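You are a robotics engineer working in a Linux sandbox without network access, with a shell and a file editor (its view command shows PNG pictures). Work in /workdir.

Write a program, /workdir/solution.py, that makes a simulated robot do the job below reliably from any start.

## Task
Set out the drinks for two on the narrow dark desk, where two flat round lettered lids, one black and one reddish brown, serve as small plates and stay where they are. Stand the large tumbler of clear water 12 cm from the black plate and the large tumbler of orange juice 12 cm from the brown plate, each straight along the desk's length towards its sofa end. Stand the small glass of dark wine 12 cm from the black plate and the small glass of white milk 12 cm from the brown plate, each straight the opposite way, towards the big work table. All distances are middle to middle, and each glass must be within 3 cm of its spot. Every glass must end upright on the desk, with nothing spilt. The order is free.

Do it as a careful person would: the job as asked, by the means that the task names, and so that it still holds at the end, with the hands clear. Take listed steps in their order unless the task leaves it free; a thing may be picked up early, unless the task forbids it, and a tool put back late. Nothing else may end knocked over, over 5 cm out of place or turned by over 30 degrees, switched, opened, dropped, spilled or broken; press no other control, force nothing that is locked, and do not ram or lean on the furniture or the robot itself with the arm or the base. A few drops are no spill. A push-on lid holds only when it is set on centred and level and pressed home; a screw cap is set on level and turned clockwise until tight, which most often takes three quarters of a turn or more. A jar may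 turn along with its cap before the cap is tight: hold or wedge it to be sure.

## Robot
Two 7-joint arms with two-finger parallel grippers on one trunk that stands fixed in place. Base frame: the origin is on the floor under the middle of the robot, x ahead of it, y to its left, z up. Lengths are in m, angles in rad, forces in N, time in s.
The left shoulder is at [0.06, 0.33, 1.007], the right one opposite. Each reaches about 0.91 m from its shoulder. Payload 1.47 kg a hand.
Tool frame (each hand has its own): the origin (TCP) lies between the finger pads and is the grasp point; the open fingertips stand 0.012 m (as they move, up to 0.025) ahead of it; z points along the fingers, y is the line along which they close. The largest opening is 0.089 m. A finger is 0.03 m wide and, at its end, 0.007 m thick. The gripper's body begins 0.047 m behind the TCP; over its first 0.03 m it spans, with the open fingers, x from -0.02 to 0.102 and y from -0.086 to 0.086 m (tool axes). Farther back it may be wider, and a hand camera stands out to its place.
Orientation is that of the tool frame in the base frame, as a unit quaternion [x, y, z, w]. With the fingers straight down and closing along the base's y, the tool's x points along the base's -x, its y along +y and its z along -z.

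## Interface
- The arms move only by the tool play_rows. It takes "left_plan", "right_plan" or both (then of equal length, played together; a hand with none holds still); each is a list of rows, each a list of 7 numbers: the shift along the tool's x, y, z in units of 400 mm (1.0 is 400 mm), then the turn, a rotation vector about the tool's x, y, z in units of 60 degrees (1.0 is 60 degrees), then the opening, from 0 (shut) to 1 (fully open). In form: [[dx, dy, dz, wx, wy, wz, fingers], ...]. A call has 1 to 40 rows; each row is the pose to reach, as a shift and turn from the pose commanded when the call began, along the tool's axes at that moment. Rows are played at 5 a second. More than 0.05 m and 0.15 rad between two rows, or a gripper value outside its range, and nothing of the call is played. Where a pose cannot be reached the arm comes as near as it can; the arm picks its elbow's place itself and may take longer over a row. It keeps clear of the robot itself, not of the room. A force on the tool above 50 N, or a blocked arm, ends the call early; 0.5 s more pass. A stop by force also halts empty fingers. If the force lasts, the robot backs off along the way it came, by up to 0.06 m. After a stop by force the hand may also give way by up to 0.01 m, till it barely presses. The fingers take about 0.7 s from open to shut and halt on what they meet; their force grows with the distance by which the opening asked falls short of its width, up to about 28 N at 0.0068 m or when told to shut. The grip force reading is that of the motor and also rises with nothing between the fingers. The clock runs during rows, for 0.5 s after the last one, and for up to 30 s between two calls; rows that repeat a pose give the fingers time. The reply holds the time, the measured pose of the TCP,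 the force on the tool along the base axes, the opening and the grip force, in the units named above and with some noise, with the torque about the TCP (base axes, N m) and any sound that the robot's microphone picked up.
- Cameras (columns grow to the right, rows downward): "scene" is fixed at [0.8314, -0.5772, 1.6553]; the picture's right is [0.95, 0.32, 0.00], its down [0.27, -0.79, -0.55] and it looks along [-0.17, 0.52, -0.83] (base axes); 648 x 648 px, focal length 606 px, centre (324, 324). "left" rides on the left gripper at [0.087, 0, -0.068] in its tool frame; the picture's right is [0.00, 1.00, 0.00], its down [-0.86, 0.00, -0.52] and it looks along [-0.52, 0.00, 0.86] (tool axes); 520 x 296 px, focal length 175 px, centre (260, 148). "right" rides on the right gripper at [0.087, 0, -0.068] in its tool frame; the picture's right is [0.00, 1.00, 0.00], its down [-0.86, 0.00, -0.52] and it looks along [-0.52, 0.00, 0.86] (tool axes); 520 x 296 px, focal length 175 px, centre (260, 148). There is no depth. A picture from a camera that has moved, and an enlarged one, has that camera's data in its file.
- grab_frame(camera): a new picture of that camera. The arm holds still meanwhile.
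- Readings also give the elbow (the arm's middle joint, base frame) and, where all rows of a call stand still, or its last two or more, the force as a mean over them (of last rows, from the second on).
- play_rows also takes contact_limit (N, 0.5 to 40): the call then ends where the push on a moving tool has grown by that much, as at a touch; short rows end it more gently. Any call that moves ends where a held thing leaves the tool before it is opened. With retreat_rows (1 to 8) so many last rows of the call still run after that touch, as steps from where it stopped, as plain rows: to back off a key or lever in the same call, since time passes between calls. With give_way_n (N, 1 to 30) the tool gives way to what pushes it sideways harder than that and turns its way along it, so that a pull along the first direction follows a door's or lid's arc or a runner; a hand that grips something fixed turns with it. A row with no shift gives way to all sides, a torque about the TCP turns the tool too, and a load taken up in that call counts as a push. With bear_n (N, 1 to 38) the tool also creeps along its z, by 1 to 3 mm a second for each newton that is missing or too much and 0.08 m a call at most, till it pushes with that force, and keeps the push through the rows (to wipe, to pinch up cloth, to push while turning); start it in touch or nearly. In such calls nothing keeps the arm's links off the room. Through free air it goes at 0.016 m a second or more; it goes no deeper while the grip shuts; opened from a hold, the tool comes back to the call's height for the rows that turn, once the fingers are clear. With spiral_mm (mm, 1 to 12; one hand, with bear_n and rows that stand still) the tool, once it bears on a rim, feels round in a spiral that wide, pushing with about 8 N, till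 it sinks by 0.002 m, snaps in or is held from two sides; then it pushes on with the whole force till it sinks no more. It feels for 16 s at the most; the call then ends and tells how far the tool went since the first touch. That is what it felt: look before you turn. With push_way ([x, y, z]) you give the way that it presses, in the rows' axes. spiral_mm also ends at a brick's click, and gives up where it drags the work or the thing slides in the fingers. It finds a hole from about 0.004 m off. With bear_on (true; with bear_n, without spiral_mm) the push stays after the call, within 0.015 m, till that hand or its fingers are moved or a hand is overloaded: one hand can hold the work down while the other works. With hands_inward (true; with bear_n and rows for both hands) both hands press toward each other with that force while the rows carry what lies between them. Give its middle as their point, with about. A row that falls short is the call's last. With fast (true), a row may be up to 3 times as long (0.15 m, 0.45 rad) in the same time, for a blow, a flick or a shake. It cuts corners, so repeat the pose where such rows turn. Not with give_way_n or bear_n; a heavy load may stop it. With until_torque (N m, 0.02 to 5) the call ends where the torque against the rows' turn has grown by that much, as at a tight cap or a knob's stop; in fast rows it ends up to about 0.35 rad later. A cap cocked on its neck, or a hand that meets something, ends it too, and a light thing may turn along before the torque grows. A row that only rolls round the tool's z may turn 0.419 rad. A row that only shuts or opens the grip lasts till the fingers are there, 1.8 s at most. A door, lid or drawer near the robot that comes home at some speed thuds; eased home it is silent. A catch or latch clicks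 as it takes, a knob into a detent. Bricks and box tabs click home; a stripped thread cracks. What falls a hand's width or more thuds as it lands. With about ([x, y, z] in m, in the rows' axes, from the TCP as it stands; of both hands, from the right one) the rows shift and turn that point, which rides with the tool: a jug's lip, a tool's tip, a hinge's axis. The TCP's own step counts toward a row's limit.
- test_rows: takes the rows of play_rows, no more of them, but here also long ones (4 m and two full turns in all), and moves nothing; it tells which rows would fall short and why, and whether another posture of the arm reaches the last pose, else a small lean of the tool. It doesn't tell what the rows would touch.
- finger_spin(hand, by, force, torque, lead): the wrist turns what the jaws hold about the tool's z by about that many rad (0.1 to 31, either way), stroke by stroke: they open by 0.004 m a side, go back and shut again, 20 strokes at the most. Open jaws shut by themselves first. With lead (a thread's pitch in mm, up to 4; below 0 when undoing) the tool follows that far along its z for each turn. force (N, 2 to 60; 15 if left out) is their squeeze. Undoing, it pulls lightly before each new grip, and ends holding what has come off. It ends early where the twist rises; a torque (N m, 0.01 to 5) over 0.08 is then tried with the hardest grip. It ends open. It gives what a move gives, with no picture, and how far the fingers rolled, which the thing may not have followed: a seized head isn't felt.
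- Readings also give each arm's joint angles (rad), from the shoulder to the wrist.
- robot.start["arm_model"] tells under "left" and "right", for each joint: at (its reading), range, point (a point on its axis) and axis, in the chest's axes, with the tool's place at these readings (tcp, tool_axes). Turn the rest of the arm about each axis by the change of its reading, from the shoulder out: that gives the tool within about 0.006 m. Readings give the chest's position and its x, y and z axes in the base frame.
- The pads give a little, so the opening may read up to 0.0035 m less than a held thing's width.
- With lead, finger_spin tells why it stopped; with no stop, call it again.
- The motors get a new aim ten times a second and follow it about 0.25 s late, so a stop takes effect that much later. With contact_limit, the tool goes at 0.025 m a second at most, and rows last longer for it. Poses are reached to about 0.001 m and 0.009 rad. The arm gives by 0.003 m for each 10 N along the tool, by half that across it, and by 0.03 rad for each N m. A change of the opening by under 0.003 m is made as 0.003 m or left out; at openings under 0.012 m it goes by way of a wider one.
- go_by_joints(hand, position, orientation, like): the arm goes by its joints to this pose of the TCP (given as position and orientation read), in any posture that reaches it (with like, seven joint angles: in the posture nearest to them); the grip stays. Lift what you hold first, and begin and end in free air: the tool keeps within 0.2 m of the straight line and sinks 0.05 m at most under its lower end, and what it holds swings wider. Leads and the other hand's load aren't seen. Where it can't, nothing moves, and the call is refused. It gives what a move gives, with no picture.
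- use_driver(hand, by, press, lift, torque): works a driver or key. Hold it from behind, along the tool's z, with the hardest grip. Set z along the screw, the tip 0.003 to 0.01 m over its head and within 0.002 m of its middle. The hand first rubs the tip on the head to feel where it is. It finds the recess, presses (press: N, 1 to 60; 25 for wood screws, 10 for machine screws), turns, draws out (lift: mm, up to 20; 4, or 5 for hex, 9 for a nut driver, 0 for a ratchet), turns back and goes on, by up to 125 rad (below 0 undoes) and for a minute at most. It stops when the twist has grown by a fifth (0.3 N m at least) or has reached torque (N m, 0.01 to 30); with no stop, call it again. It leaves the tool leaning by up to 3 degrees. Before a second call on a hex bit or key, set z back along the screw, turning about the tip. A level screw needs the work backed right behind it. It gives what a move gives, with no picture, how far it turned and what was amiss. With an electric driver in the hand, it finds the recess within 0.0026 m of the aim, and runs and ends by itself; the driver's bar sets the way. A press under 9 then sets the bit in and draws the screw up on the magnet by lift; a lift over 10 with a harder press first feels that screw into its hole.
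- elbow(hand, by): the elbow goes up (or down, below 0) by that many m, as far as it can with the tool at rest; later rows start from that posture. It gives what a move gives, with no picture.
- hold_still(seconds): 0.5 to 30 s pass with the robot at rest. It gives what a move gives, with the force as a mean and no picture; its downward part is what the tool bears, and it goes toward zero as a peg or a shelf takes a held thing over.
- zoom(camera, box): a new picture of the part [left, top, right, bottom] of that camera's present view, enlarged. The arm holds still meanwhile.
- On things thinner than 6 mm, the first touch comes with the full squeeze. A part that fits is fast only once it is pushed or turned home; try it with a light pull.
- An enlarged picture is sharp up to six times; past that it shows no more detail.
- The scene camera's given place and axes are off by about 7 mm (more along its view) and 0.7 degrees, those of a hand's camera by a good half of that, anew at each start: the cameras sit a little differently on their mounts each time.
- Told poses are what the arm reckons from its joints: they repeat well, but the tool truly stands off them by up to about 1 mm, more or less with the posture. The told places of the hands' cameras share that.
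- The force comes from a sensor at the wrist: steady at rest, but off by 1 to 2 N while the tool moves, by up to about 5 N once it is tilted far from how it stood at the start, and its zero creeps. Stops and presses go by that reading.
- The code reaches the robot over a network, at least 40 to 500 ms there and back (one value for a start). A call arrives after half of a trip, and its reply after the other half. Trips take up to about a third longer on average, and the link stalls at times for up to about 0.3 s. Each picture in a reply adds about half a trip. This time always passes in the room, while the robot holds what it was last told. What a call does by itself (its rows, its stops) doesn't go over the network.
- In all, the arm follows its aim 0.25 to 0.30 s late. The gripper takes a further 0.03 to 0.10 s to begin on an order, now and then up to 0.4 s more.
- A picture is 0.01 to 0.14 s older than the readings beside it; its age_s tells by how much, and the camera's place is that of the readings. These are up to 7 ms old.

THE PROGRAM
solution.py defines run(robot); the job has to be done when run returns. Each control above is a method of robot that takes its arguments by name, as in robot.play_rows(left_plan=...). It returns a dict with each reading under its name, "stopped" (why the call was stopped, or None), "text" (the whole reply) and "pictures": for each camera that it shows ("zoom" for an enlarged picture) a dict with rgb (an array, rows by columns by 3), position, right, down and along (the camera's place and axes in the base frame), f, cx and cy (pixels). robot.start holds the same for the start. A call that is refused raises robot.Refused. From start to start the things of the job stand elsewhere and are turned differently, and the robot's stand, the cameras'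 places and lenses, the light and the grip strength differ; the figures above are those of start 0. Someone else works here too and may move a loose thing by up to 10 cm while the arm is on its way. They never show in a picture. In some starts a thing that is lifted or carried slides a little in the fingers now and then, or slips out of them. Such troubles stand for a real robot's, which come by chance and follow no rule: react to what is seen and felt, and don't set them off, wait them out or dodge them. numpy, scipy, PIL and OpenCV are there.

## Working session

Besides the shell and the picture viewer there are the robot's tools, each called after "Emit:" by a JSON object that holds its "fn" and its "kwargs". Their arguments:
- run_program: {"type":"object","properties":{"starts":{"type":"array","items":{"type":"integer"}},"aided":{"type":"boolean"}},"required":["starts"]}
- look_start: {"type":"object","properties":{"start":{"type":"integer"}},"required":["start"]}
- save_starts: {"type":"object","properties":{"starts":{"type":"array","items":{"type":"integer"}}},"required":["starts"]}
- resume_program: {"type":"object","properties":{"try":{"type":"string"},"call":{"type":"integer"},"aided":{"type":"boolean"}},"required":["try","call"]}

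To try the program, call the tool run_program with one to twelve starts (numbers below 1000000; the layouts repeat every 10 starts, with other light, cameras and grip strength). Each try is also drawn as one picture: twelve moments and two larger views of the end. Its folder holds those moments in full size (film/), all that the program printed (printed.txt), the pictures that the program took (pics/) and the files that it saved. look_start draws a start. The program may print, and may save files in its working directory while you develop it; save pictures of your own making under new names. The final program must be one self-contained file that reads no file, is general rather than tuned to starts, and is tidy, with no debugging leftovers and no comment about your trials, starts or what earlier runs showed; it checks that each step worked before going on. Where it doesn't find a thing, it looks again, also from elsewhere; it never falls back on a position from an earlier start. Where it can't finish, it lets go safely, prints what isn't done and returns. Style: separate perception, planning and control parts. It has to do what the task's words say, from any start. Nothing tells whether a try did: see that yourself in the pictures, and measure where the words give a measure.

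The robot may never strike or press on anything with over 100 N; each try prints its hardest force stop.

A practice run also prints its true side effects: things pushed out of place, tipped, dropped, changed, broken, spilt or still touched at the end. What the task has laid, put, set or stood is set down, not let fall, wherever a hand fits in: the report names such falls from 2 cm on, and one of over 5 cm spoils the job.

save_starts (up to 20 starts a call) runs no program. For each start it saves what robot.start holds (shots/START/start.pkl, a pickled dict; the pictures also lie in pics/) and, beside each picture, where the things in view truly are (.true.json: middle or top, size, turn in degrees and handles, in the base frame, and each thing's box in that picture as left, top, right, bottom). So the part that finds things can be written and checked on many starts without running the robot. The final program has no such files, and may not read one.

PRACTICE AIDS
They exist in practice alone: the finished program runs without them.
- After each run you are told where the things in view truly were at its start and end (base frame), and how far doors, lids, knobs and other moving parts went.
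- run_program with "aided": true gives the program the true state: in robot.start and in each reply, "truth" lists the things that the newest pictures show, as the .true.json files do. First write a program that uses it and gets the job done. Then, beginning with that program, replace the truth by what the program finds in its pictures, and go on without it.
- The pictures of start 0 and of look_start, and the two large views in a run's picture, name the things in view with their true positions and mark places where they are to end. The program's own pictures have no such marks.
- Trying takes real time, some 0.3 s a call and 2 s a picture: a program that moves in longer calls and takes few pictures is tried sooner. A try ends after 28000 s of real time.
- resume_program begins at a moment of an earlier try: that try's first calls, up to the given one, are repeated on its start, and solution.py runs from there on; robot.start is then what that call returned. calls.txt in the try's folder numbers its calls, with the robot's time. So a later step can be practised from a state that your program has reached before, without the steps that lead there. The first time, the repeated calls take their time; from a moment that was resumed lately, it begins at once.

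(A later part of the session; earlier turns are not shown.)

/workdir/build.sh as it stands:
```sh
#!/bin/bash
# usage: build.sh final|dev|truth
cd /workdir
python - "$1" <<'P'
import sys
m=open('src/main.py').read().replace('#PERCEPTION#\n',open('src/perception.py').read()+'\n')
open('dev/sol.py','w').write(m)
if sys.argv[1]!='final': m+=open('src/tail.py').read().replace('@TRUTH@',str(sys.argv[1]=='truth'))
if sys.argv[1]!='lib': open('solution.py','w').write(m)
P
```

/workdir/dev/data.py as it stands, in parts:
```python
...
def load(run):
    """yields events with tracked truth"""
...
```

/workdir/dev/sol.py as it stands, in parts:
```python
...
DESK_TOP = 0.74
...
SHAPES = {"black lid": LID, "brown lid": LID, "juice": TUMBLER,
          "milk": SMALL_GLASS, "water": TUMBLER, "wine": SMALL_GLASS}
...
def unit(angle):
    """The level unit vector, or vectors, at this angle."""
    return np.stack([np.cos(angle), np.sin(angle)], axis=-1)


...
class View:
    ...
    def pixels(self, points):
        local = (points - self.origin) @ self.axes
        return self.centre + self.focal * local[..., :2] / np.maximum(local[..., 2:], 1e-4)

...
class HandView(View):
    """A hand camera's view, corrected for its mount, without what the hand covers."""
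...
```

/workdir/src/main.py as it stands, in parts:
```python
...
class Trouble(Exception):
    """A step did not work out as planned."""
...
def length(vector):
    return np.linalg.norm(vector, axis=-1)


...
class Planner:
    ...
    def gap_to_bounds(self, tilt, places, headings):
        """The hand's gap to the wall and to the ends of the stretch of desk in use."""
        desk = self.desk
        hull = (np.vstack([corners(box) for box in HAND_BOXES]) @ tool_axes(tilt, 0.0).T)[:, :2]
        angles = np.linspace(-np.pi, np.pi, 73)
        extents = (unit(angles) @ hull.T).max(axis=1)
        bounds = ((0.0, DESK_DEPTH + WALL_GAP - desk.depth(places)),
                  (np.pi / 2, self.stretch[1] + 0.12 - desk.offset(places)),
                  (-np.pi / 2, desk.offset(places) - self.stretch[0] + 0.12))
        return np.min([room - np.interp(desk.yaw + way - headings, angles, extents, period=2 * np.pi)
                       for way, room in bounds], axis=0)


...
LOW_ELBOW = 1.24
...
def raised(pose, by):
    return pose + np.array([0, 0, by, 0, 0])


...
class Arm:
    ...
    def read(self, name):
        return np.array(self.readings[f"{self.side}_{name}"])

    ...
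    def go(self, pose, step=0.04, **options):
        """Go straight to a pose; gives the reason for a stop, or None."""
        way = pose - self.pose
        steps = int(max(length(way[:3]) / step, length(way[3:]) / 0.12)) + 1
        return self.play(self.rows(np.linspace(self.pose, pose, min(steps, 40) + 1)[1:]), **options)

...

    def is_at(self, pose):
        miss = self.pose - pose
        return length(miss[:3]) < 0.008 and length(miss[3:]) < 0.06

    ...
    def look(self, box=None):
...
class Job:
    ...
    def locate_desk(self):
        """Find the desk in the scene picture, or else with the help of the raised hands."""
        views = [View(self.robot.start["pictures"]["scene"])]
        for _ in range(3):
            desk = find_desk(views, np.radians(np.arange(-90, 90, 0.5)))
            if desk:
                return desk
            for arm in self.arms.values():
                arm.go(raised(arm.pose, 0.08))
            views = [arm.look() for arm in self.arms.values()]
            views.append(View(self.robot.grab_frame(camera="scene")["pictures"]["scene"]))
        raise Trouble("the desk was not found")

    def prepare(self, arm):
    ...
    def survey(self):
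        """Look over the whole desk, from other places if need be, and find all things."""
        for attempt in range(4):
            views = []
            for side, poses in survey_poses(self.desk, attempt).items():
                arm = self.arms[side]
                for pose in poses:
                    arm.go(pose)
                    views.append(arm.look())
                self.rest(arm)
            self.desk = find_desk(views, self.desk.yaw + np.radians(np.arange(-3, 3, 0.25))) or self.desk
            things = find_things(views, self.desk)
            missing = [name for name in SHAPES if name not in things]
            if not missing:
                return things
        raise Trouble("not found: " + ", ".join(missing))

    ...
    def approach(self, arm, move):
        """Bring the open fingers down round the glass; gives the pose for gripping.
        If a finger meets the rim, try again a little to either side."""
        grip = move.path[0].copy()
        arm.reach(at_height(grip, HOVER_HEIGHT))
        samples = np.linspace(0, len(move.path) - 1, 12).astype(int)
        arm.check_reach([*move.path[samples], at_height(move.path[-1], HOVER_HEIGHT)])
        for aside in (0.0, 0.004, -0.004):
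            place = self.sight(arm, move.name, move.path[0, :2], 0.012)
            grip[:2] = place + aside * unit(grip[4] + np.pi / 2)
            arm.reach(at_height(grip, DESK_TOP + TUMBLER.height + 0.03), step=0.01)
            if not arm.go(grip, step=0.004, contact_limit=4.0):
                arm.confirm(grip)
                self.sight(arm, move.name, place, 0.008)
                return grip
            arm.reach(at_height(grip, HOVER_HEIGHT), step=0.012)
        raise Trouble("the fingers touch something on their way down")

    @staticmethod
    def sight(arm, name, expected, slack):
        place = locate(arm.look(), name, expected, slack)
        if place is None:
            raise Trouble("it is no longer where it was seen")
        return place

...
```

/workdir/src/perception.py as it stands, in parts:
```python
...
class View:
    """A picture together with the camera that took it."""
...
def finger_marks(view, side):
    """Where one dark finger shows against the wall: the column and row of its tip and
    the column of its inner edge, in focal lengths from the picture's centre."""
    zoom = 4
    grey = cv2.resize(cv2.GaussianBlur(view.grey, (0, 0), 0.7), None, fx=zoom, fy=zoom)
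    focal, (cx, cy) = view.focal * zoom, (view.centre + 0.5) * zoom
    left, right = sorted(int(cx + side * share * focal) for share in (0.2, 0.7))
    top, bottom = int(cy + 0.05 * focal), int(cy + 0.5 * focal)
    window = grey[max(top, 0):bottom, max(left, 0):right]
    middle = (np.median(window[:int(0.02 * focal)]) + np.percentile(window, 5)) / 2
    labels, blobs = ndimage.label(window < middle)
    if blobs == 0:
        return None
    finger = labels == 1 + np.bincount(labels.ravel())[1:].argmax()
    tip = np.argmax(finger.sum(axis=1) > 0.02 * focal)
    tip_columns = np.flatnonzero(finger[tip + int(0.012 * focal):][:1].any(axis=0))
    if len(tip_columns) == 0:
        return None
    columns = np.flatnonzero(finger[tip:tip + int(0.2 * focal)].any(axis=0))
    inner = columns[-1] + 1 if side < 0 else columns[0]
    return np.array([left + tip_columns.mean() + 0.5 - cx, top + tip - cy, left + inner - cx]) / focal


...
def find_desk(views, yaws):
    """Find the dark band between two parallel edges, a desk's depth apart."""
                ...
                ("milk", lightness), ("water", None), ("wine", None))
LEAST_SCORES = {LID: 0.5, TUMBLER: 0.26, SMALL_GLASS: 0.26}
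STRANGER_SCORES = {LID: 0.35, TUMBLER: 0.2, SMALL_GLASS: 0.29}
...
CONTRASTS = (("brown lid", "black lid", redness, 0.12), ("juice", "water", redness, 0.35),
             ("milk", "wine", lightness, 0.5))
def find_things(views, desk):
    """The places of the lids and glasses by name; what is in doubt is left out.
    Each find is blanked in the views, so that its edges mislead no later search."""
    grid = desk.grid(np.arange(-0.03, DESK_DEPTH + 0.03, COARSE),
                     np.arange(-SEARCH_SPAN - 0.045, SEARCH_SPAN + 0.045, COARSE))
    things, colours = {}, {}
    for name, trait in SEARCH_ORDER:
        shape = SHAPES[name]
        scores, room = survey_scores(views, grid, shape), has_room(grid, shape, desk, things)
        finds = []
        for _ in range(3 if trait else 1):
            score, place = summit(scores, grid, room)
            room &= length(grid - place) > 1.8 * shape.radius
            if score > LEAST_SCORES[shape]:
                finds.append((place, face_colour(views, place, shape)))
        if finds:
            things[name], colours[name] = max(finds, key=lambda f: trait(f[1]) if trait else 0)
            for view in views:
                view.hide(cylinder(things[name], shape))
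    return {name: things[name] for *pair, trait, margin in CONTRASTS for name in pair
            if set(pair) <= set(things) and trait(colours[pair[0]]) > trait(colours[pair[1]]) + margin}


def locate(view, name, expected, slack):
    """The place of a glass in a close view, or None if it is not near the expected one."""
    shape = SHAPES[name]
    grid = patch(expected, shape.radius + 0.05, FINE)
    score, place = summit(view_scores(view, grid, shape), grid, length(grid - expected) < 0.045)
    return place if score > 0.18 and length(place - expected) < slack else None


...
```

```bash
cd /workdir && cat > dev/v1.py <<'E'
import sys; sys.path.insert(0,'dev')
from data import *
L=load('runs/018_start72')
ims=[]
k=0
for i,e in enumerate(L):
    if e['kind']=='locate':
        k+=1
        if k<=2:
            v=[x for x in L[:i] if x['kind']=='view'][-1]; V=HandView(*v['args'])
            n=e['args'][0]; sh=SHAPES[n]; im=cv2.resize(np.clip(V.rgb*1.8,0,255).astype(np.uint8),None,fx=2,fy=2,interpolation=cv2.INTER_CUBIC)
            for p,c in ((e['T'][n][:2],(0,255,0)),(e['result'],(255,0,0))):
                for r,h in ((sh.rim,sh.height),(sh.face,sh.level)):
                    P=np.c_[p+r*unit(np.linspace(0,6.28,24)),np.full(24,DESK_TOP+h)]
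                    for q in V.pixels(P): cv2.circle(im,tuple(((q+.5)*2).astype(int)),1,c,-1)
            ims.append(im); print(e['result'],e['T'][n],e['args'])
Image.fromarray(np.vstack(ims)).save('dev/a.png')
E
python dev/v1.py
```

```text
[0.30741576 0.64800885] [0.305 0.647 0.769] ['wine', array([0.30346032, 0.64700297]), 0.012]
[0.30943015 0.65400714] [0.305 0.647 0.769] ['wine', array([0.30741576, 0.64800885]), 0.008]
```

View /workdir/dev/a.png

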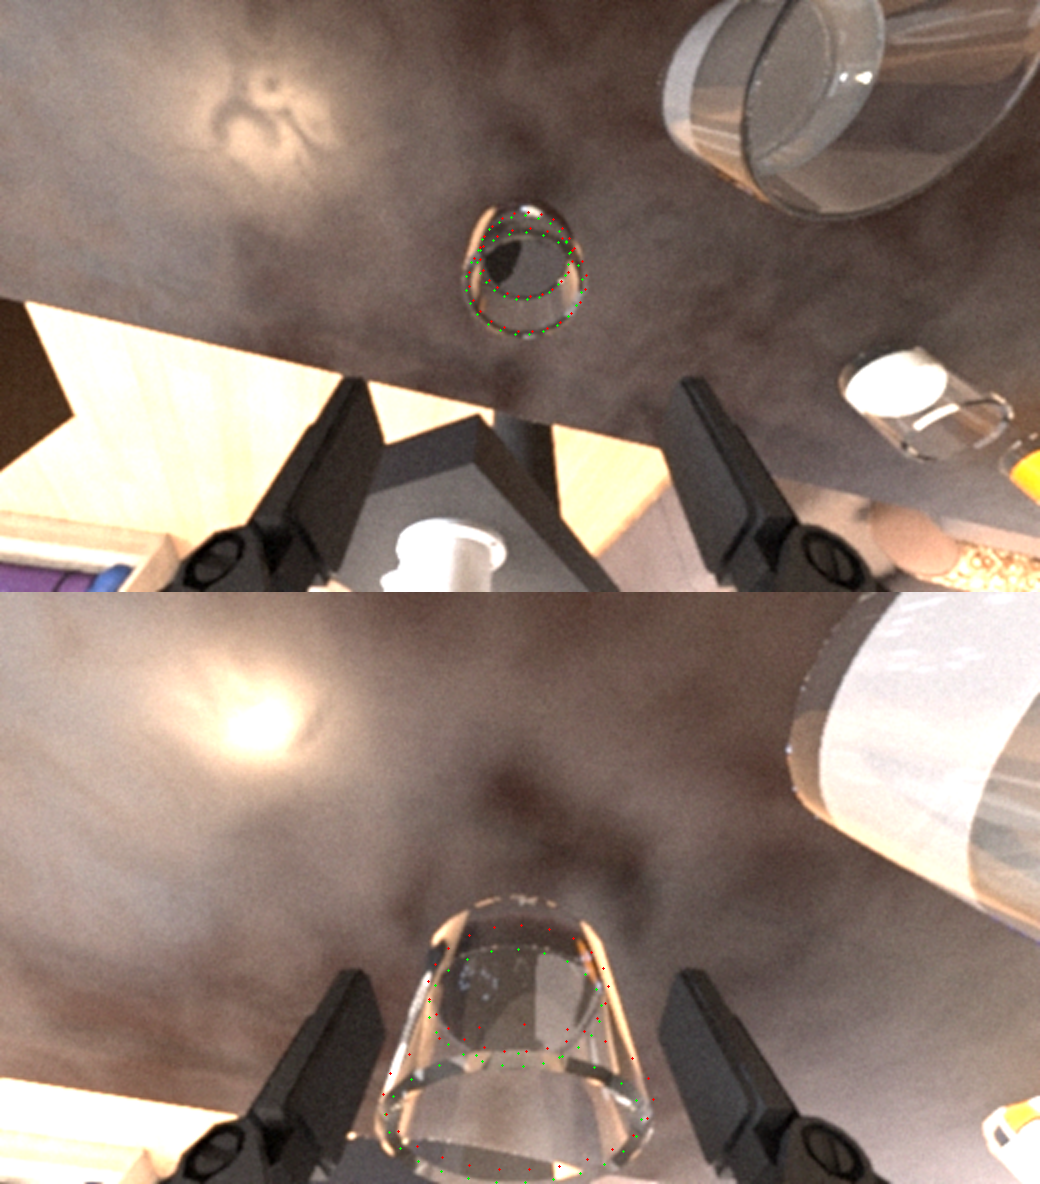

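```bash
cd /workdir && cat > dev/st.py <<'E'
import sys,glob,pickle,collections,os,numpy as np
C=collections.Counter(); ex={}
for f in sorted(glob.glob('runs/0*/log.pkl')):
    if f<'runs/008': continue
    try: L=pickle.load(open(f,'rb'))
    except Exception as e: print(f,e); continue
    for e in L:
        if e['kind']=='refused': C['REF '+e['name']+' '+e['text'][:70]]+=1; ex.setdefault('REF '+e['name']+' '+e['text'][:70],f)
        if e['kind']=='call' and e['reply'].get('stopped'):
            k=e['name']+' '+str(e['reply']['stopped'])[:90]; C[k]+=1; ex.setdefault(k,f)
for k,v in C.items(): print(v,k,ex[k])
E
python dev/st.py; du -sh runs; df -h /workdir | tail -1
```

```text
16 play_rows stopped in row 14 (left hand): the force on the tool changed by as much as was asked; the  runs/008_start11/log.pkl
16 play_rows stopped in row 16 (left hand): the force on the tool changed by as much as was asked; the  runs/008_start11/log.pkl
30 play_rows stopped in row 3 (left hand): the force on the tool changed by as much as was asked; the c runs/008_start11/log.pkl
37 play_rows stopped in row 15 (right hand): the force on the tool changed by as much as was asked; the runs/008_start11/log.pkl
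28 play_rows stopped in row 3 (right hand): the force on the tool changed by as much as was asked; the  runs/008_start11/log.pkl
4 play_rows stopped in row 12 (left hand): the force on the tool changed by as much as was asked; the  runs/008_start11/log.pkl
11 play_rows stopped in row 4 (left hand): the force on the tool changed by as much as was asked; the c runs/008_start12/log.pkl
2 play_rows stopped in row 2 (left hand): the force on the tool changed by as much as was asked; the c runs/008_start12/log.pkl
62 play_rows stopped in row 15 (left hand): the force on the tool changed by as much as was asked; the  runs/008_start12/log.pkl
1 play_rows stopped in row 8 (left hand): the force on the tool changed by as much as was asked; the c runs/009_start20/log.pkl
11 play_rows stopped in row 4 (right hand): the force on the tool changed by as much as was asked; the  runs/009_start20/log.pkl
2 play_rows stopped in row 12 (right hand): the force on the tool changed by as much as was asked; the runs/009_start20/log.pkl
13 play_rows stopped in row 16 (right hand): the force on the tool changed by as much as was asked; the runs/009_start21/log.pkl
2 play_rows stopped in row 5 (left hand): the force on the tool changed by as much as was asked; the c runs/009_start28/log.pkl
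1 play_rows stopped in row 11 (right hand): the force on the tool changed by as much as was asked; the runs/010_start30/log.pkl
6 play_rows stopped in row 6 (right hand): the force on the tool changed by as much as was asked; the  runs/010_start31/log.pkl
11 play_rows stopped in row 5 (right hand): the force on the tool changed by as much as was asked; the  runs/010_start31/log.pkl
2 REF go_by_joints it found no way there; nothing moved runs/010_start32/log.pkl
5 play_rows stopped in row 14 (right hand): the force on the tool changed by as much as was asked; the runs/010_start33/log.pkl
2 play_rows stopped in row 13 (right hand): the force on the tool changed by as much as was asked; the runs/010_start37/log.pkl
1 play_rows stopped in row 11 (left hand): the force on the tool changed by as much as was asked; the  runs/012_start42/log.pkl
1 play_rows stopped in row 10 (left hand): the force on the tool changed by as much as was asked; the  runs/013_start44/log.pkl
2.3G	runs
/dev/vda        252G  4.0G   78G   5% /
```

```bash
cd /workdir && cp -r src dev/src_bak_$(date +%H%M) && python - <<'E'
import re
m=open('src/main.py').read(); p=open('src/perception.py').read()
def rep(s,a,b):
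    assert s.count(a)==1,(s.count(a),a); return s.replace(a,b)
m=rep(m,'''    def is_at(self, pose):
''','''    def roam(self, pose):
        """Go through free air towards a pose, as far as the arm reaches."""
        stopped = self.go(pose)
        if stopped:
            raise Trouble(f"the {self.side} hand met something ({stopped})")

    def is_at(self, pose):
''')
m=rep(m,'''        views = [View(self.robot.start["pictures"]["scene"])]
        for _ in range(3):
            desk = find_desk(views, np.radians(np.arange(-90, 90, 0.5)))
            if desk:
                return desk
            for arm in self.arms.values():
                arm.go(raised(arm.pose, 0.08))
            views = [arm.look() for arm in self.arms.values()]
            views.append(View(self.robot.grab_frame(camera="scene")["pictures"]["scene"]))
        raise Trouble("the desk was not found")
''','''        yaws = np.radians(np.arange(-90, 90, 0.5))
        desk = find_desk([View(self.robot.start["pictures"]["scene"])], yaws)
        for _ in range(3):
            if desk is None:
                for arm in self.arms.values():
                    arm.roam(raised(arm.pose, 0.08))
                scene = View(self.robot.grab_frame(camera="scene")["pictures"]["scene"])
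                desk = find_desk([scene, *(arm.look() for arm in self.arms.values())], yaws)
        if desk is None:
            raise Trouble("the desk was not found")
        return desk
''')
m=rep(m,'''                    arm.go(pose)
                    views.append(arm.look())
''','''                    arm.roam(pose)
                    views.append(arm.look())
''')
m=rep(m,'''            self.desk = find_desk(views, self.desk.yaw + np.radians(np.arange(-3, 3, 0.25))) or self.desk
''','''            yaws = self.desk.yaw + np.radians(np.arange(-3, 3, 0.25))
            self.desk = find_desk(views, yaws) or self.desk
''')
m=rep(m,'''        arm.go(pose)
        if arm.read("elbow")[2] < LOW_ELBOW:''','''        arm.roam(pose)
        if arm.read("elbow")[2] < LOW_ELBOW:''')
m=rep(m,'self.sight(arm, move.name, move.path[0, :2], 0.012)','self.sight(arm, move.name, move.path[0, :2])')
m=rep(m,'self.sight(arm, move.name, place, 0.008)','self.sight(arm, move.name, place)')
m=rep(m,'''    def sight(arm, name, expected, slack):
        place = locate(arm.look(), name, expected, slack)
''','''    def sight(arm, name, expected):
        place = locate(arm.look(), name, expected)
''')
m=rep(m,'''        return np.min([room - np.interp(desk.yaw + way - headings, angles, extents, period=2 * np.pi)
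                       for way, room in bounds], axis=0)
''','''        gaps = [room - np.interp(desk.yaw + way - headings, angles, extents, period=2 * np.pi)
                for way, room in bounds]
        return np.min(gaps, axis=0)
''')
p=rep(p,'def locate(view, name, expected, slack):','def locate(view, name, expected):')
p=rep(p,'score > 0.18 and length(place - expected) < slack else None','score > 0.18 and length(place - expected) < 0.012 else None')
p=rep(p,'SMALL_GLASS: 0.26}','SMALL_GLASS: 0.23}')
p=rep(p,'''    return np.array([left + tip_columns.mean() + 0.5 - cx, top + tip - cy, left + inner - cx]) / focal
''','''    marks = left + tip_columns.mean() + 0.5 - cx, top + tip - cy, left + inner - cx
    return np.array(marks) / focal
''')
p=rep(p,'''    return {name: things[name] for *pair, trait, margin in CONTRASTS for name in pair
            if set(pair) <= set(things) and trait(colours[pair[0]]) > trait(colours[pair[1]]) + margin}
''','''    told_apart = [(first, second) for first, second, trait, margin in CONTRASTS
                  if first in things and second in things
                  and trait(colours[first]) > trait(colours[second]) + margin]
    return {name: things[name] for pair in told_apart for name in pair}
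''')
open('src/main.py','w').write(m); open('src/perception.py','w').write(p)
E
./build.sh final && awk 'length>100{print FILENAME":"NR": "length}' solution.py; python -m pyflakes solution.py 2>&1 | head; python - <<'E'
import ast,re
s=open('/workdir/solution.py').read(); t=ast.parse(s)
names=set()
for n in ast.walk(t):
    if isinstance(n,(ast.FunctionDef,ast.ClassDef)): names.add(n.name)
    if isinstance(n,ast.Name) and isinstance(n.ctx,ast.Store): names.add(n.id)
    if isinstance(n,ast.alias): names.add((n.asname or n.name).split('.')[0])
    if isinstance(n,ast.arg): names.add(n.arg)
print([n for n in names if len(re.findall(r'\b'+n+r'\b',s))<2])
print(len(s.splitlines()))
E
sed -n 595,612p solution.py
```

```text
python3.13: No module named pyflakes
['run']
961
            elif other != name:
                gap = np.minimum(gap, gap_to(name, tilt, places, headings, SHAPES[other], where))
        cost = cost + 20 * np.clip(1 - gap / 0.035, 0, 1) ** 2
        wrist = np.array([wrist_distance(side, places, height, tilt, headings)
                          for height in (grip_height(shape, tilt), HOVER_HEIGHT)])
        ease = np.minimum((STRETCHED - wrist) / 0.015, (wrist - FOLDED) / 0.04).min(axis=0)
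        cost = cost + 10 * np.clip(1 - ease, 0, 1) ** 2
        return np.where((ease > 0) & (gap >= LEAST_GAP), cost, np.inf)

    def gap_to_bounds(self, tilt, places, headings):
        """The hand's gap to the wall and to the ends of the stretch of desk in use."""
        desk = self.desk
        hull = (np.vstack([corners(box) for box in HAND_BOXES]) @ tool_axes(tilt, 0.0).T)[:, :2]
        angles = np.linspace(-np.pi, np.pi, 73)
        extents = (unit(angles) @ hull.T).max(axis=1)
        bounds = ((0.0, DESK_DEPTH + WALL_GAP - desk.depth(places)),
                  (np.pi / 2, self.stretch[1] + 0.12 - desk.offset(places)),
                  (-np.pi / 2, desk.offset(places) - self.stretch[0] + 0.12))
```

Emit:
{"fn": "run_program", "kwargs": {"starts": [1100,2101,3102,4103,5104,6105,7106,8107,9108,10109], "aided": false}}

```text
start 1100: the program ran to its end; ended at 374 s after 228 calls; force stops 0; side effects: none; picture: runs/019_start1100/film.png
truly, at the start (base frame, m): tumbler middle [0.637, 0.023, 0.786], turned 69.0 degrees; narrow desk top top [0.73, 0.0, 0.74], turned 180.0 degrees; tumbler middle [0.621, -0.171, 0.786], turned -59.0 degrees; crystal candle holder middle [0.608, 0.278, 0.769], turned -82.0 degrees; crystal candle holder middle [0.821, 0.034, 0.769], turned -177.0 degrees
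truly, at the end (base frame, m): tumbler middle [0.822, 0.169, 0.786], turned 85.0 degrees; narrow desk top top [0.73, 0.0, 0.74], turned 180.0 degrees; tumbler middle [0.841, -0.418, 0.786], turned -82.0 degrees; crystal candle holder middle [0.821, 0.408, 0.769], turned -71.0 degrees; crystal candle holder middle [0.84, -0.176, 0.769], turned 168.0 degrees
truly, parts that move: desk drawer slides from 0 (shut) to 300 (open) mm: 0 at the start, 0 to 0 on the way, 0 at the end; speaker power key slides from 0 (shut) to 2 (open) mm: -0 at the start, -0 to -0 on the way, -0 at the end; speaker play key slides from 0 (shut) to 2 (open) mm: -0 at the start, -0 to -0 on the way, -0 at the end; speaker volume down key slides from 0 (shut) to 2 (open) mm: -0 at the start, -0 to -0 on the way, -0 at the end
All four drinks stand on their spots.

start 2101: the program ran to its end; ended at 361 s after 218 calls; force stops 0; side effects: none; picture: runs/019_start2101/film.png
truly, at the start (base frame, m): tumbler middle [0.634, 0.118, 0.786], turned 135.0 degrees; narrow desk top top [0.73, 0.05, 0.74], turned 180.0 degrees; tumbler middle [0.662, -0.364, 0.786], turned 28.0 degrees; crystal candle holder middle [0.856, 0.326, 0.769], turned -169.0 degrees; crystal candle holder middle [0.642, -0.035, 0.769], turned -99.0 degrees; desk drawer middle [0.676, -0.101, 0.673], slid to 0.0 (shut 0.0, open 0.3); polish tin lid middle [0.674, 0.251, 0.744], turned 180.0 degrees
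truly, at the end (base frame, m): tumbler middle [0.673, 0.131, 0.786], turned 138.0 degrees; narrow desk top top [0.73, 0.05, 0.74], turned 180.0 degrees; tumbler middle [0.862, -0.183, 0.786], turned 37.0 degrees; crystal candle holder middle [0.674, 0.371, 0.769], turned -165.0 degrees; crystal candle holder middle [0.852, 0.057, 0.769], turned -98.0 degrees
truly, parts that move: desk drawer slides from 0 (shut) to 300 (open) mm: 0 at the start, 0 to 0 on the way, 0 at the end; speaker power key slides from 0 (shut) to 2 (open) mm: -0 at the start, -0 to -0 on the way, -0 at the end; speaker play key slides from 0 (shut) to 2 (open) mm: -0 at the start, -0 to -0 on the way, -0 at the end; speaker volume down key slides from 0 (shut) to 2 (open) mm: -0 at the start, -0 to -0 on the way, -0 at the end; speaker volume up key slides from 0 (shut) to 2 (open) mm: -0 at the start, -0 to -0 on the way, -0 at the end
All four drinks stand on their spots.

start 3102: the program ran to its end; ended at 492 s after 277 calls; force stops 0; side effects: none; picture: runs/019_start3102/film.png
truly, at the start (base frame, m): tumbler middle [0.435, 0.68, 0.786], turned -45.0 degrees; narrow desk top top [0.516, 0.516, 0.74], turned -135.0 degrees; tumbler middle [0.66, 0.238, 0.786], turned -92.0 degrees; crystal candle holder middle [0.305, 0.647, 0.769], turned -163.0 degrees; crystal candle holder middle [0.513, 0.425, 0.769], turned -25.0 degrees; polish tin lid middle [0.611, 0.662, 0.744], turned -135.0 degrees
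truly, at the end (base frame, m): tumbler middle [0.696, 0.576, 0.786], turned -63.0 degrees; narrow desk top top [0.516, 0.516, 0.74], turned -135.0 degrees; tumbler middle [0.852, 0.291, 0.786], turned -84.0 degrees; crystal candle holder middle [0.528, 0.746, 0.769], turned -179.0 degrees; crystal candle holder middle [0.68, 0.46, 0.769], turned -25.0 degrees
truly, parts that move: desk drawer slides from 0 (shut) to 300 (open) mm: 0 at the start, 0 to 0 on the way, 0 at the end
All four drinks stand on their spots.

start 4103: the program ran to its end; ended at 401 s after 240 calls; force stops 0; side effects: none; picture: runs/019_start4103/film.png
truly, at the start (base frame, m): tumbler middle [0.807, -0.086, 0.786], turned 12.0 degrees; narrow desk top top [0.78, 0.0, 0.74], turned 180.0 degrees; tumbler middle [0.76, -0.355, 0.786], turned -64.0 degrees; crystal candle holder middle [0.673, 0.236, 0.769], turned -164.0 degrees; crystal candle holder middle [0.841, -0.194, 0.769], turned 172.0 degrees; wax tin lid middle [0.679, -0.236, 0.744], turned 180.0 degrees; desk drawer middle [0.726, -0.151, 0.673], slid to 0.0 (shut 0.0, open 0.3); polish tin lid middle [0.793, 0.217, 0.744], turned 180.0 degrees
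truly, at the end (base frame, m): tumbler middle [0.795, 0.097, 0.786], turned 24.0 degrees; narrow desk top top [0.78, 0.0, 0.74], turned 180.0 degrees; tumbler middle [0.679, -0.356, 0.786], turned -62.0 degrees; crystal candle holder middle [0.795, 0.337, 0.769], turned -155.0 degrees; crystal candle holder middle [0.677, -0.117, 0.769], turned -179.0 degrees
truly, parts that move: desk drawer slides from 0 (shut) to 300 (open) mm: 0 at the start, 0 to 0 on the way, 0 at the end; speaker power key slides from 0 (shut) to 2 (open) mm: -0 at the start, -0 to -0 on the way, -0 at the end; speaker play key slides from 0 (shut) to 2 (open) mm: -0 at the start, -0 to -0 on the way, -0 at the end; speaker volume down key slides from 0 (shut) to 2 (open) mm: -0 at the start, -0 to -0 on the way, -0 at the end
Looking again after trouble with the juice: the hand does not bear its weight
All four drinks stand on their spots.

start 5104: the program ran to its end; ended at 520 s after 272 calls; force stops 0; side effects: none; picture: runs/019_start5104/film.png
truly, at the start (base frame, m): tumbler middle [0.708, -0.137, 0.786], turned -24.0 degrees; narrow desk top top [0.73, 0.0, 0.74], turned 180.0 degrees; tumbler middle [0.625, -0.387, 0.786], turned 21.0 degrees; crystal candle holder middle [0.612, 0.159, 0.769], turned 42.0 degrees; crystal candle holder middle [0.76, -0.017, 0.769], turned -3.0 degrees; desk drawer middle [0.676, -0.151, 0.673], slid to 0.0 (shut 0.0, open 0.3)
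truly, at the end (base frame, m): tumbler middle [0.906, 0.128, 0.786], turned -2.0 degrees; narrow desk top top [0.73, 0.0, 0.74], turned 180.0 degrees; tumbler middle [0.836, -0.354, 0.786], turned 25.0 degrees; crystal candle holder middle [0.906, 0.37, 0.769], turned 60.0 degrees; crystal candle holder middle [0.836, -0.112, 0.769], turned -10.0 degrees
truly, parts that move: desk drawer slides from 0 (shut) to 300 (open) mm: 0 at the start, 0 to 0 on the way, 0 at the end; speaker power key slides from 0 (shut) to 2 (open) mm: -0 at the start, -0 to -0 on the way, -0 at the end; speaker play key slides from 0 (shut) to 2 (open) mm: -0 at the start, -0 to -0 on the way, -0 at the end; speaker volume down key slides from 0 (shut) to 2 (open) mm: -0 at the start, -0 to -0 on the way, -0 at the end
Looking again after trouble with the wine: something may have been moved into its way
All four drinks stand on their spots.

start 6105: the program ran to its end; ended at 371 s after 234 calls; force stops 0; side effects: none; picture: runs/019_start6105/film.png
truly, at the start (base frame, m): tumbler middle [0.564, 0.032, 0.786], turned -19.0 degrees; narrow desk top top [0.73, 0.05, 0.74], turned 180.0 degrees; tumbler middle [0.645, -0.199, 0.786], turned -111.0 degrees; crystal candle holder middle [0.618, 0.276, 0.769], turned 137.0 degrees; crystal candle holder middle [0.579, -0.314, 0.769], turned 66.0 degrees; polish tin lid middle [0.775, 0.338, 0.744], turned 180.0 degrees
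truly, at the end (base frame, m): tumbler middle [0.775, 0.217, 0.786], turned 3.0 degrees; narrow desk top top [0.73, 0.05, 0.74], turned 180.0 degrees; tumbler middle [0.754, -0.156, 0.786], turned -110.0 degrees; crystal candle holder middle [0.777, 0.458, 0.769], turned 156.0 degrees; crystal candle holder middle [0.755, 0.084, 0.769], turned 90.0 degrees
truly, parts that move: desk drawer slides from 0 (shut) to 300 (open) mm: 0 at the start, 0 to 0 on the way, 0 at the end; speaker power key slides from 0 (shut) to 2 (open) mm: -0 at the start, -0 to -0 on the way, -0 at the end; speaker play key slides from 0 (shut) to 2 (open) mm: -0 at the start, -0 to -0 on the way, -0 at the end; speaker volume down key slides from 0 (shut) to 2 (open) mm: -0 at the start, -0 to -0 on the way, -0 at the end; speaker volume up key slides from 0 (shut) to 2 (open) mm: -0 at the start, -0 to -0 on the way, -0 at the end
All four drinks stand on their spots.

start 7106: the program ran to its end; ended at 460 s after 234 calls; force stops 0; side effects: none; picture: runs/019_start7106/film.png
truly, at the start (base frame, m): tumbler middle [0.713, -0.139, 0.786], turned 16.0 degrees; narrow desk top top [0.73, -0.05, 0.74], turned -180.0 degrees; tumbler middle [0.612, -0.42, 0.786], turned 171.0 degrees; crystal candle holder middle [0.574, 0.147, 0.769], turned 91.0 degrees; crystal candle holder middle [0.709, -0.246, 0.769], turned -165.0 degrees; wax tin lid middle [0.761, -0.343, 0.744], turned -180.0 degrees; polish tin lid middle [0.716, 0.023, 0.744], turned -180.0 degrees
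truly, at the end (base frame, m): tumbler middle [0.718, -0.096, 0.786], turned 9.0 degrees; narrow desk top top [0.73, -0.05, 0.74], turned -180.0 degrees; tumbler middle [0.764, -0.463, 0.786], turned 170.0 degrees; crystal candle holder middle [0.717, 0.144, 0.769], turned 95.0 degrees; crystal candle holder middle [0.762, -0.225, 0.769], turned -140.0 degrees
truly, parts that move: desk drawer slides from 0 (shut) to 300 (open) mm: 0 at the start, 0 to 0 on the way, 0 at the end; speaker power key slides from 0 (shut) to 2 (open) mm: -0 at the start, -0 to -0 on the way, -0 at the end; speaker play key slides from 0 (shut) to 2 (open) mm: -0 at the start, -0 to -0 on the way, -0 at the end
Looking again after trouble with the water: the hand does not bear its weight
All four drinks stand on their spots.

start 8107: the program ran to its end; ended at 363 s after 225 calls; force stops 0; side effects: none; picture: runs/019_start8107/film.png
truly, at the start (base frame, m): tumbler middle [0.814, 0.195, 0.786], turned 29.0 degrees; narrow desk top top [0.73, 0.05, 0.74], turned 180.0 degrees; tumbler middle [0.636, -0.101, 0.786], turned 12.0 degrees; crystal candle holder middle [0.619, 0.35, 0.769], turned 104.0 degrees; crystal candle holder middle [0.558, 0.079, 0.769], turned 74.0 degrees; polish tin lid middle [0.831, 0.347, 0.744], turned 180.0 degrees
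truly, at the end (base frame, m): tumbler middle [0.831, 0.226, 0.786], turned 31.0 degrees; narrow desk top top [0.73, 0.05, 0.74], turned 180.0 degrees; tumbler middle [0.772, -0.345, 0.786], turned -11.0 degrees; crystal candle holder middle [0.831, 0.466, 0.769], turned 112.0 degrees; crystal candle holder middle [0.771, -0.105, 0.769], turned 49.0 degrees
truly, parts that move: desk drawer slides from 0 (shut) to 300 (open) mm: 0 at the start, 0 to 0 on the way, 0 at the end; speaker power key slides from 0 (shut) to 2 (open) mm: -0 at the start, -0 to -0 on the way, -0 at the end; speaker play key slides from 0 (shut) to 2 (open) mm: -0 at the start, -0 to -0 on the way, -0 at the end; speaker volume down key slides from 0 (shut) to 2 (open) mm: -0 at the start, -0 to -0 on the way, -0 at the end; speaker volume up key slides from 0 (shut) to 2 (open) mm: -0 at the start, -0 to -0 on the way, -0 at the end
All four drinks stand on their spots.

start 9108: the program ran to its end; ended at 369 s after 222 calls; force stops 0; side effects: none; picture: runs/019_start9108/film.png
truly, at the start (base frame, m): tumbler middle [0.731, -0.093, 0.786], turned -47.0 degrees; narrow desk top top [0.73, -0.05, 0.74], turned 180.0 degrees; tumbler middle [0.638, -0.432, 0.786], turned 70.0 degrees; crystal candle holder middle [0.618, 0.19, 0.769], turned -35.0 degrees; crystal candle holder middle [0.644, -0.25, 0.769], turned -135.0 degrees; wax tin lid middle [0.742, -0.297, 0.744], turned 180.0 degrees; desk drawer middle [0.676, -0.201, 0.673], slid to 0.0 (shut 0.0, open 0.3)
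truly, at the end (base frame, m): tumbler middle [0.879, 0.128, 0.786], turned -29.0 degrees; narrow desk top top [0.73, -0.05, 0.74], turned 180.0 degrees; tumbler middle [0.743, -0.417, 0.786], turned 73.0 degrees; crystal candle holder middle [0.878, 0.368, 0.769], turned -21.0 degrees; crystal candle holder middle [0.742, -0.177, 0.769], turned -130.0 degrees
truly, parts that move: desk drawer slides from 0 (shut) to 300 (open) mm: 0 at the start, 0 to 0 on the way, 0 at the end; speaker power key slides from 0 (shut) to 2 (open) mm: -0 at the start, -0 to -0 on the way, -0 at the end; speaker play key slides from 0 (shut) to 2 (open) mm: -0 at the start, -0 to -0 on the way, -0 at the end
All four drinks stand on their spots.

start 10109: the program ran to its end; ended at 344 s after 219 calls; force stops 0; side effects: none; picture: runs/019_start10109/film.png
truly, at the start (base frame, m): tumbler middle [0.614, 0.178, 0.786], turned 178.0 degrees; narrow desk top top [0.73, 0.05, 0.74], turned 180.0 degrees; tumbler middle [0.638, -0.215, 0.786], turned 7.0 degrees; crystal candle holder middle [0.712, 0.368, 0.769], turned -47.0 degrees; crystal candle holder middle [0.553, -0.045, 0.769], turned -145.0 degrees; desk drawer middle [0.676, -0.101, 0.673], slid to 0.0 (shut 0.0, open 0.3); wax tin lid middle [0.781, -0.1, 0.744], turned 180.0 degrees
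truly, at the end (base frame, m): tumbler middle [0.871, 0.084, 0.786], turned 176.0 degrees; narrow desk top top [0.73, 0.05, 0.74], turned 180.0 degrees; tumbler middle [0.78, -0.22, 0.786], turned 8.0 degrees; crystal candle holder middle [0.871, 0.322, 0.769], turned -50.0 degrees; crystal candle holder middle [0.774, 0.018, 0.769], turned -153.0 degrees
truly, parts that move: desk drawer slides from 0 (shut) to 300 (open) mm: 0 at the start, 0 to 0 on the way, 0 at the end; speaker power key slides from 0 (shut) to 2 (open) mm: -0 at the start, -0 to -0 on the way, -0 at the end; speaker play key slides from 0 (shut) to 2 (open) mm: -0 at the start, -0 to -0 on the way, -0 at the end; speaker volume down key slides from 0 (shut) to 2 (open) mm: -0 at the start, -0 to -0 on the way, -0 at the end; speaker volume up key slides from 0 (shut) to 2 (open) mm: -0 at the start, -0 to -0 on the way, -0 at the end
All four drinks stand on their spots.
```

```bash
cd /workdir && ls runs/019_start3102 && cat > dev/meas.py <<'E'
import numpy as np
lids={0:((.821,.287),(.84,-.297)),1:((.674,.251),(.863,-.061)),2:((.611,.662),(.766,.376)),3:((.793,.217),(.679,-.236)),4:((.906,.253),(.833,-.231)),5:((.775,.338),(.753,-.035)),6:((.716,.023),(.761,-.343)),7:((.831,.347),(.772,-.224)),8:((.878,.249),(.742,-.297)),9:((.87,.202),(.781,-.1))}
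def miss(start,ends):
    b,r=map(np.array,lids[start%10]); l=np.array([-.7071,.7071]) if start%10==2 else np.array([0,1.])
    G=np.array([b-.12*l,r-.12*l,b+.12*l,r+.12*l]); return (1e3*np.linalg.norm(np.reshape(ends,(4,2))-G,axis=1)).round(1)
if __name__=='__main__':
  for s,e in {1100:[.822,.169,.841,-.418,.821,.408,.84,-.176],2101:[.673,.131,.862,-.183,.674,.371,.852,.057],3102:[.696,.576,.852,.291,.528,.746,.68,.46],4103:[.795,.097,.679,-.356,.795,.337,.677,-.117],5104:[.906,.128,.836,-.354,.906,.37,.836,-.112],6105:[.775,.217,.754,-.156,.777,.458,.755,.084],7106:[.718,-.096,.764,-.463,.717,.144,.762,-.225],8107:[.831,.226,.772,-.345,.831,.466,.771,-.105],9108:[.879,.128,.743,-.417,.878,.368,.742,-.177],10109:[.871,.084,.78,-.22,.871,.322,.774,.018]}.items(): print(s,miss(s,e))
E
python dev/meas.py
```

```text
calls.txt
film
film.png
pics
printed.txt
solution.py
1100 [2.2 1.4 1.  1. ]
2101 [ 1.   2.2  0.  11.2]
3102 [1.2 1.2 2.  1.4]
4103 [2.  0.  2.  2.2]
5104 [5.  4.2 3.  3.2]
6105 [1.  1.4 2.  2.2]
7106 [2.2 3.  1.4 2.2]
8107 [1.  1.  1.  1.4]
9108 [1.4 1.  1.  0. ]
10109 [2.2 1.  1.  7.3]
```

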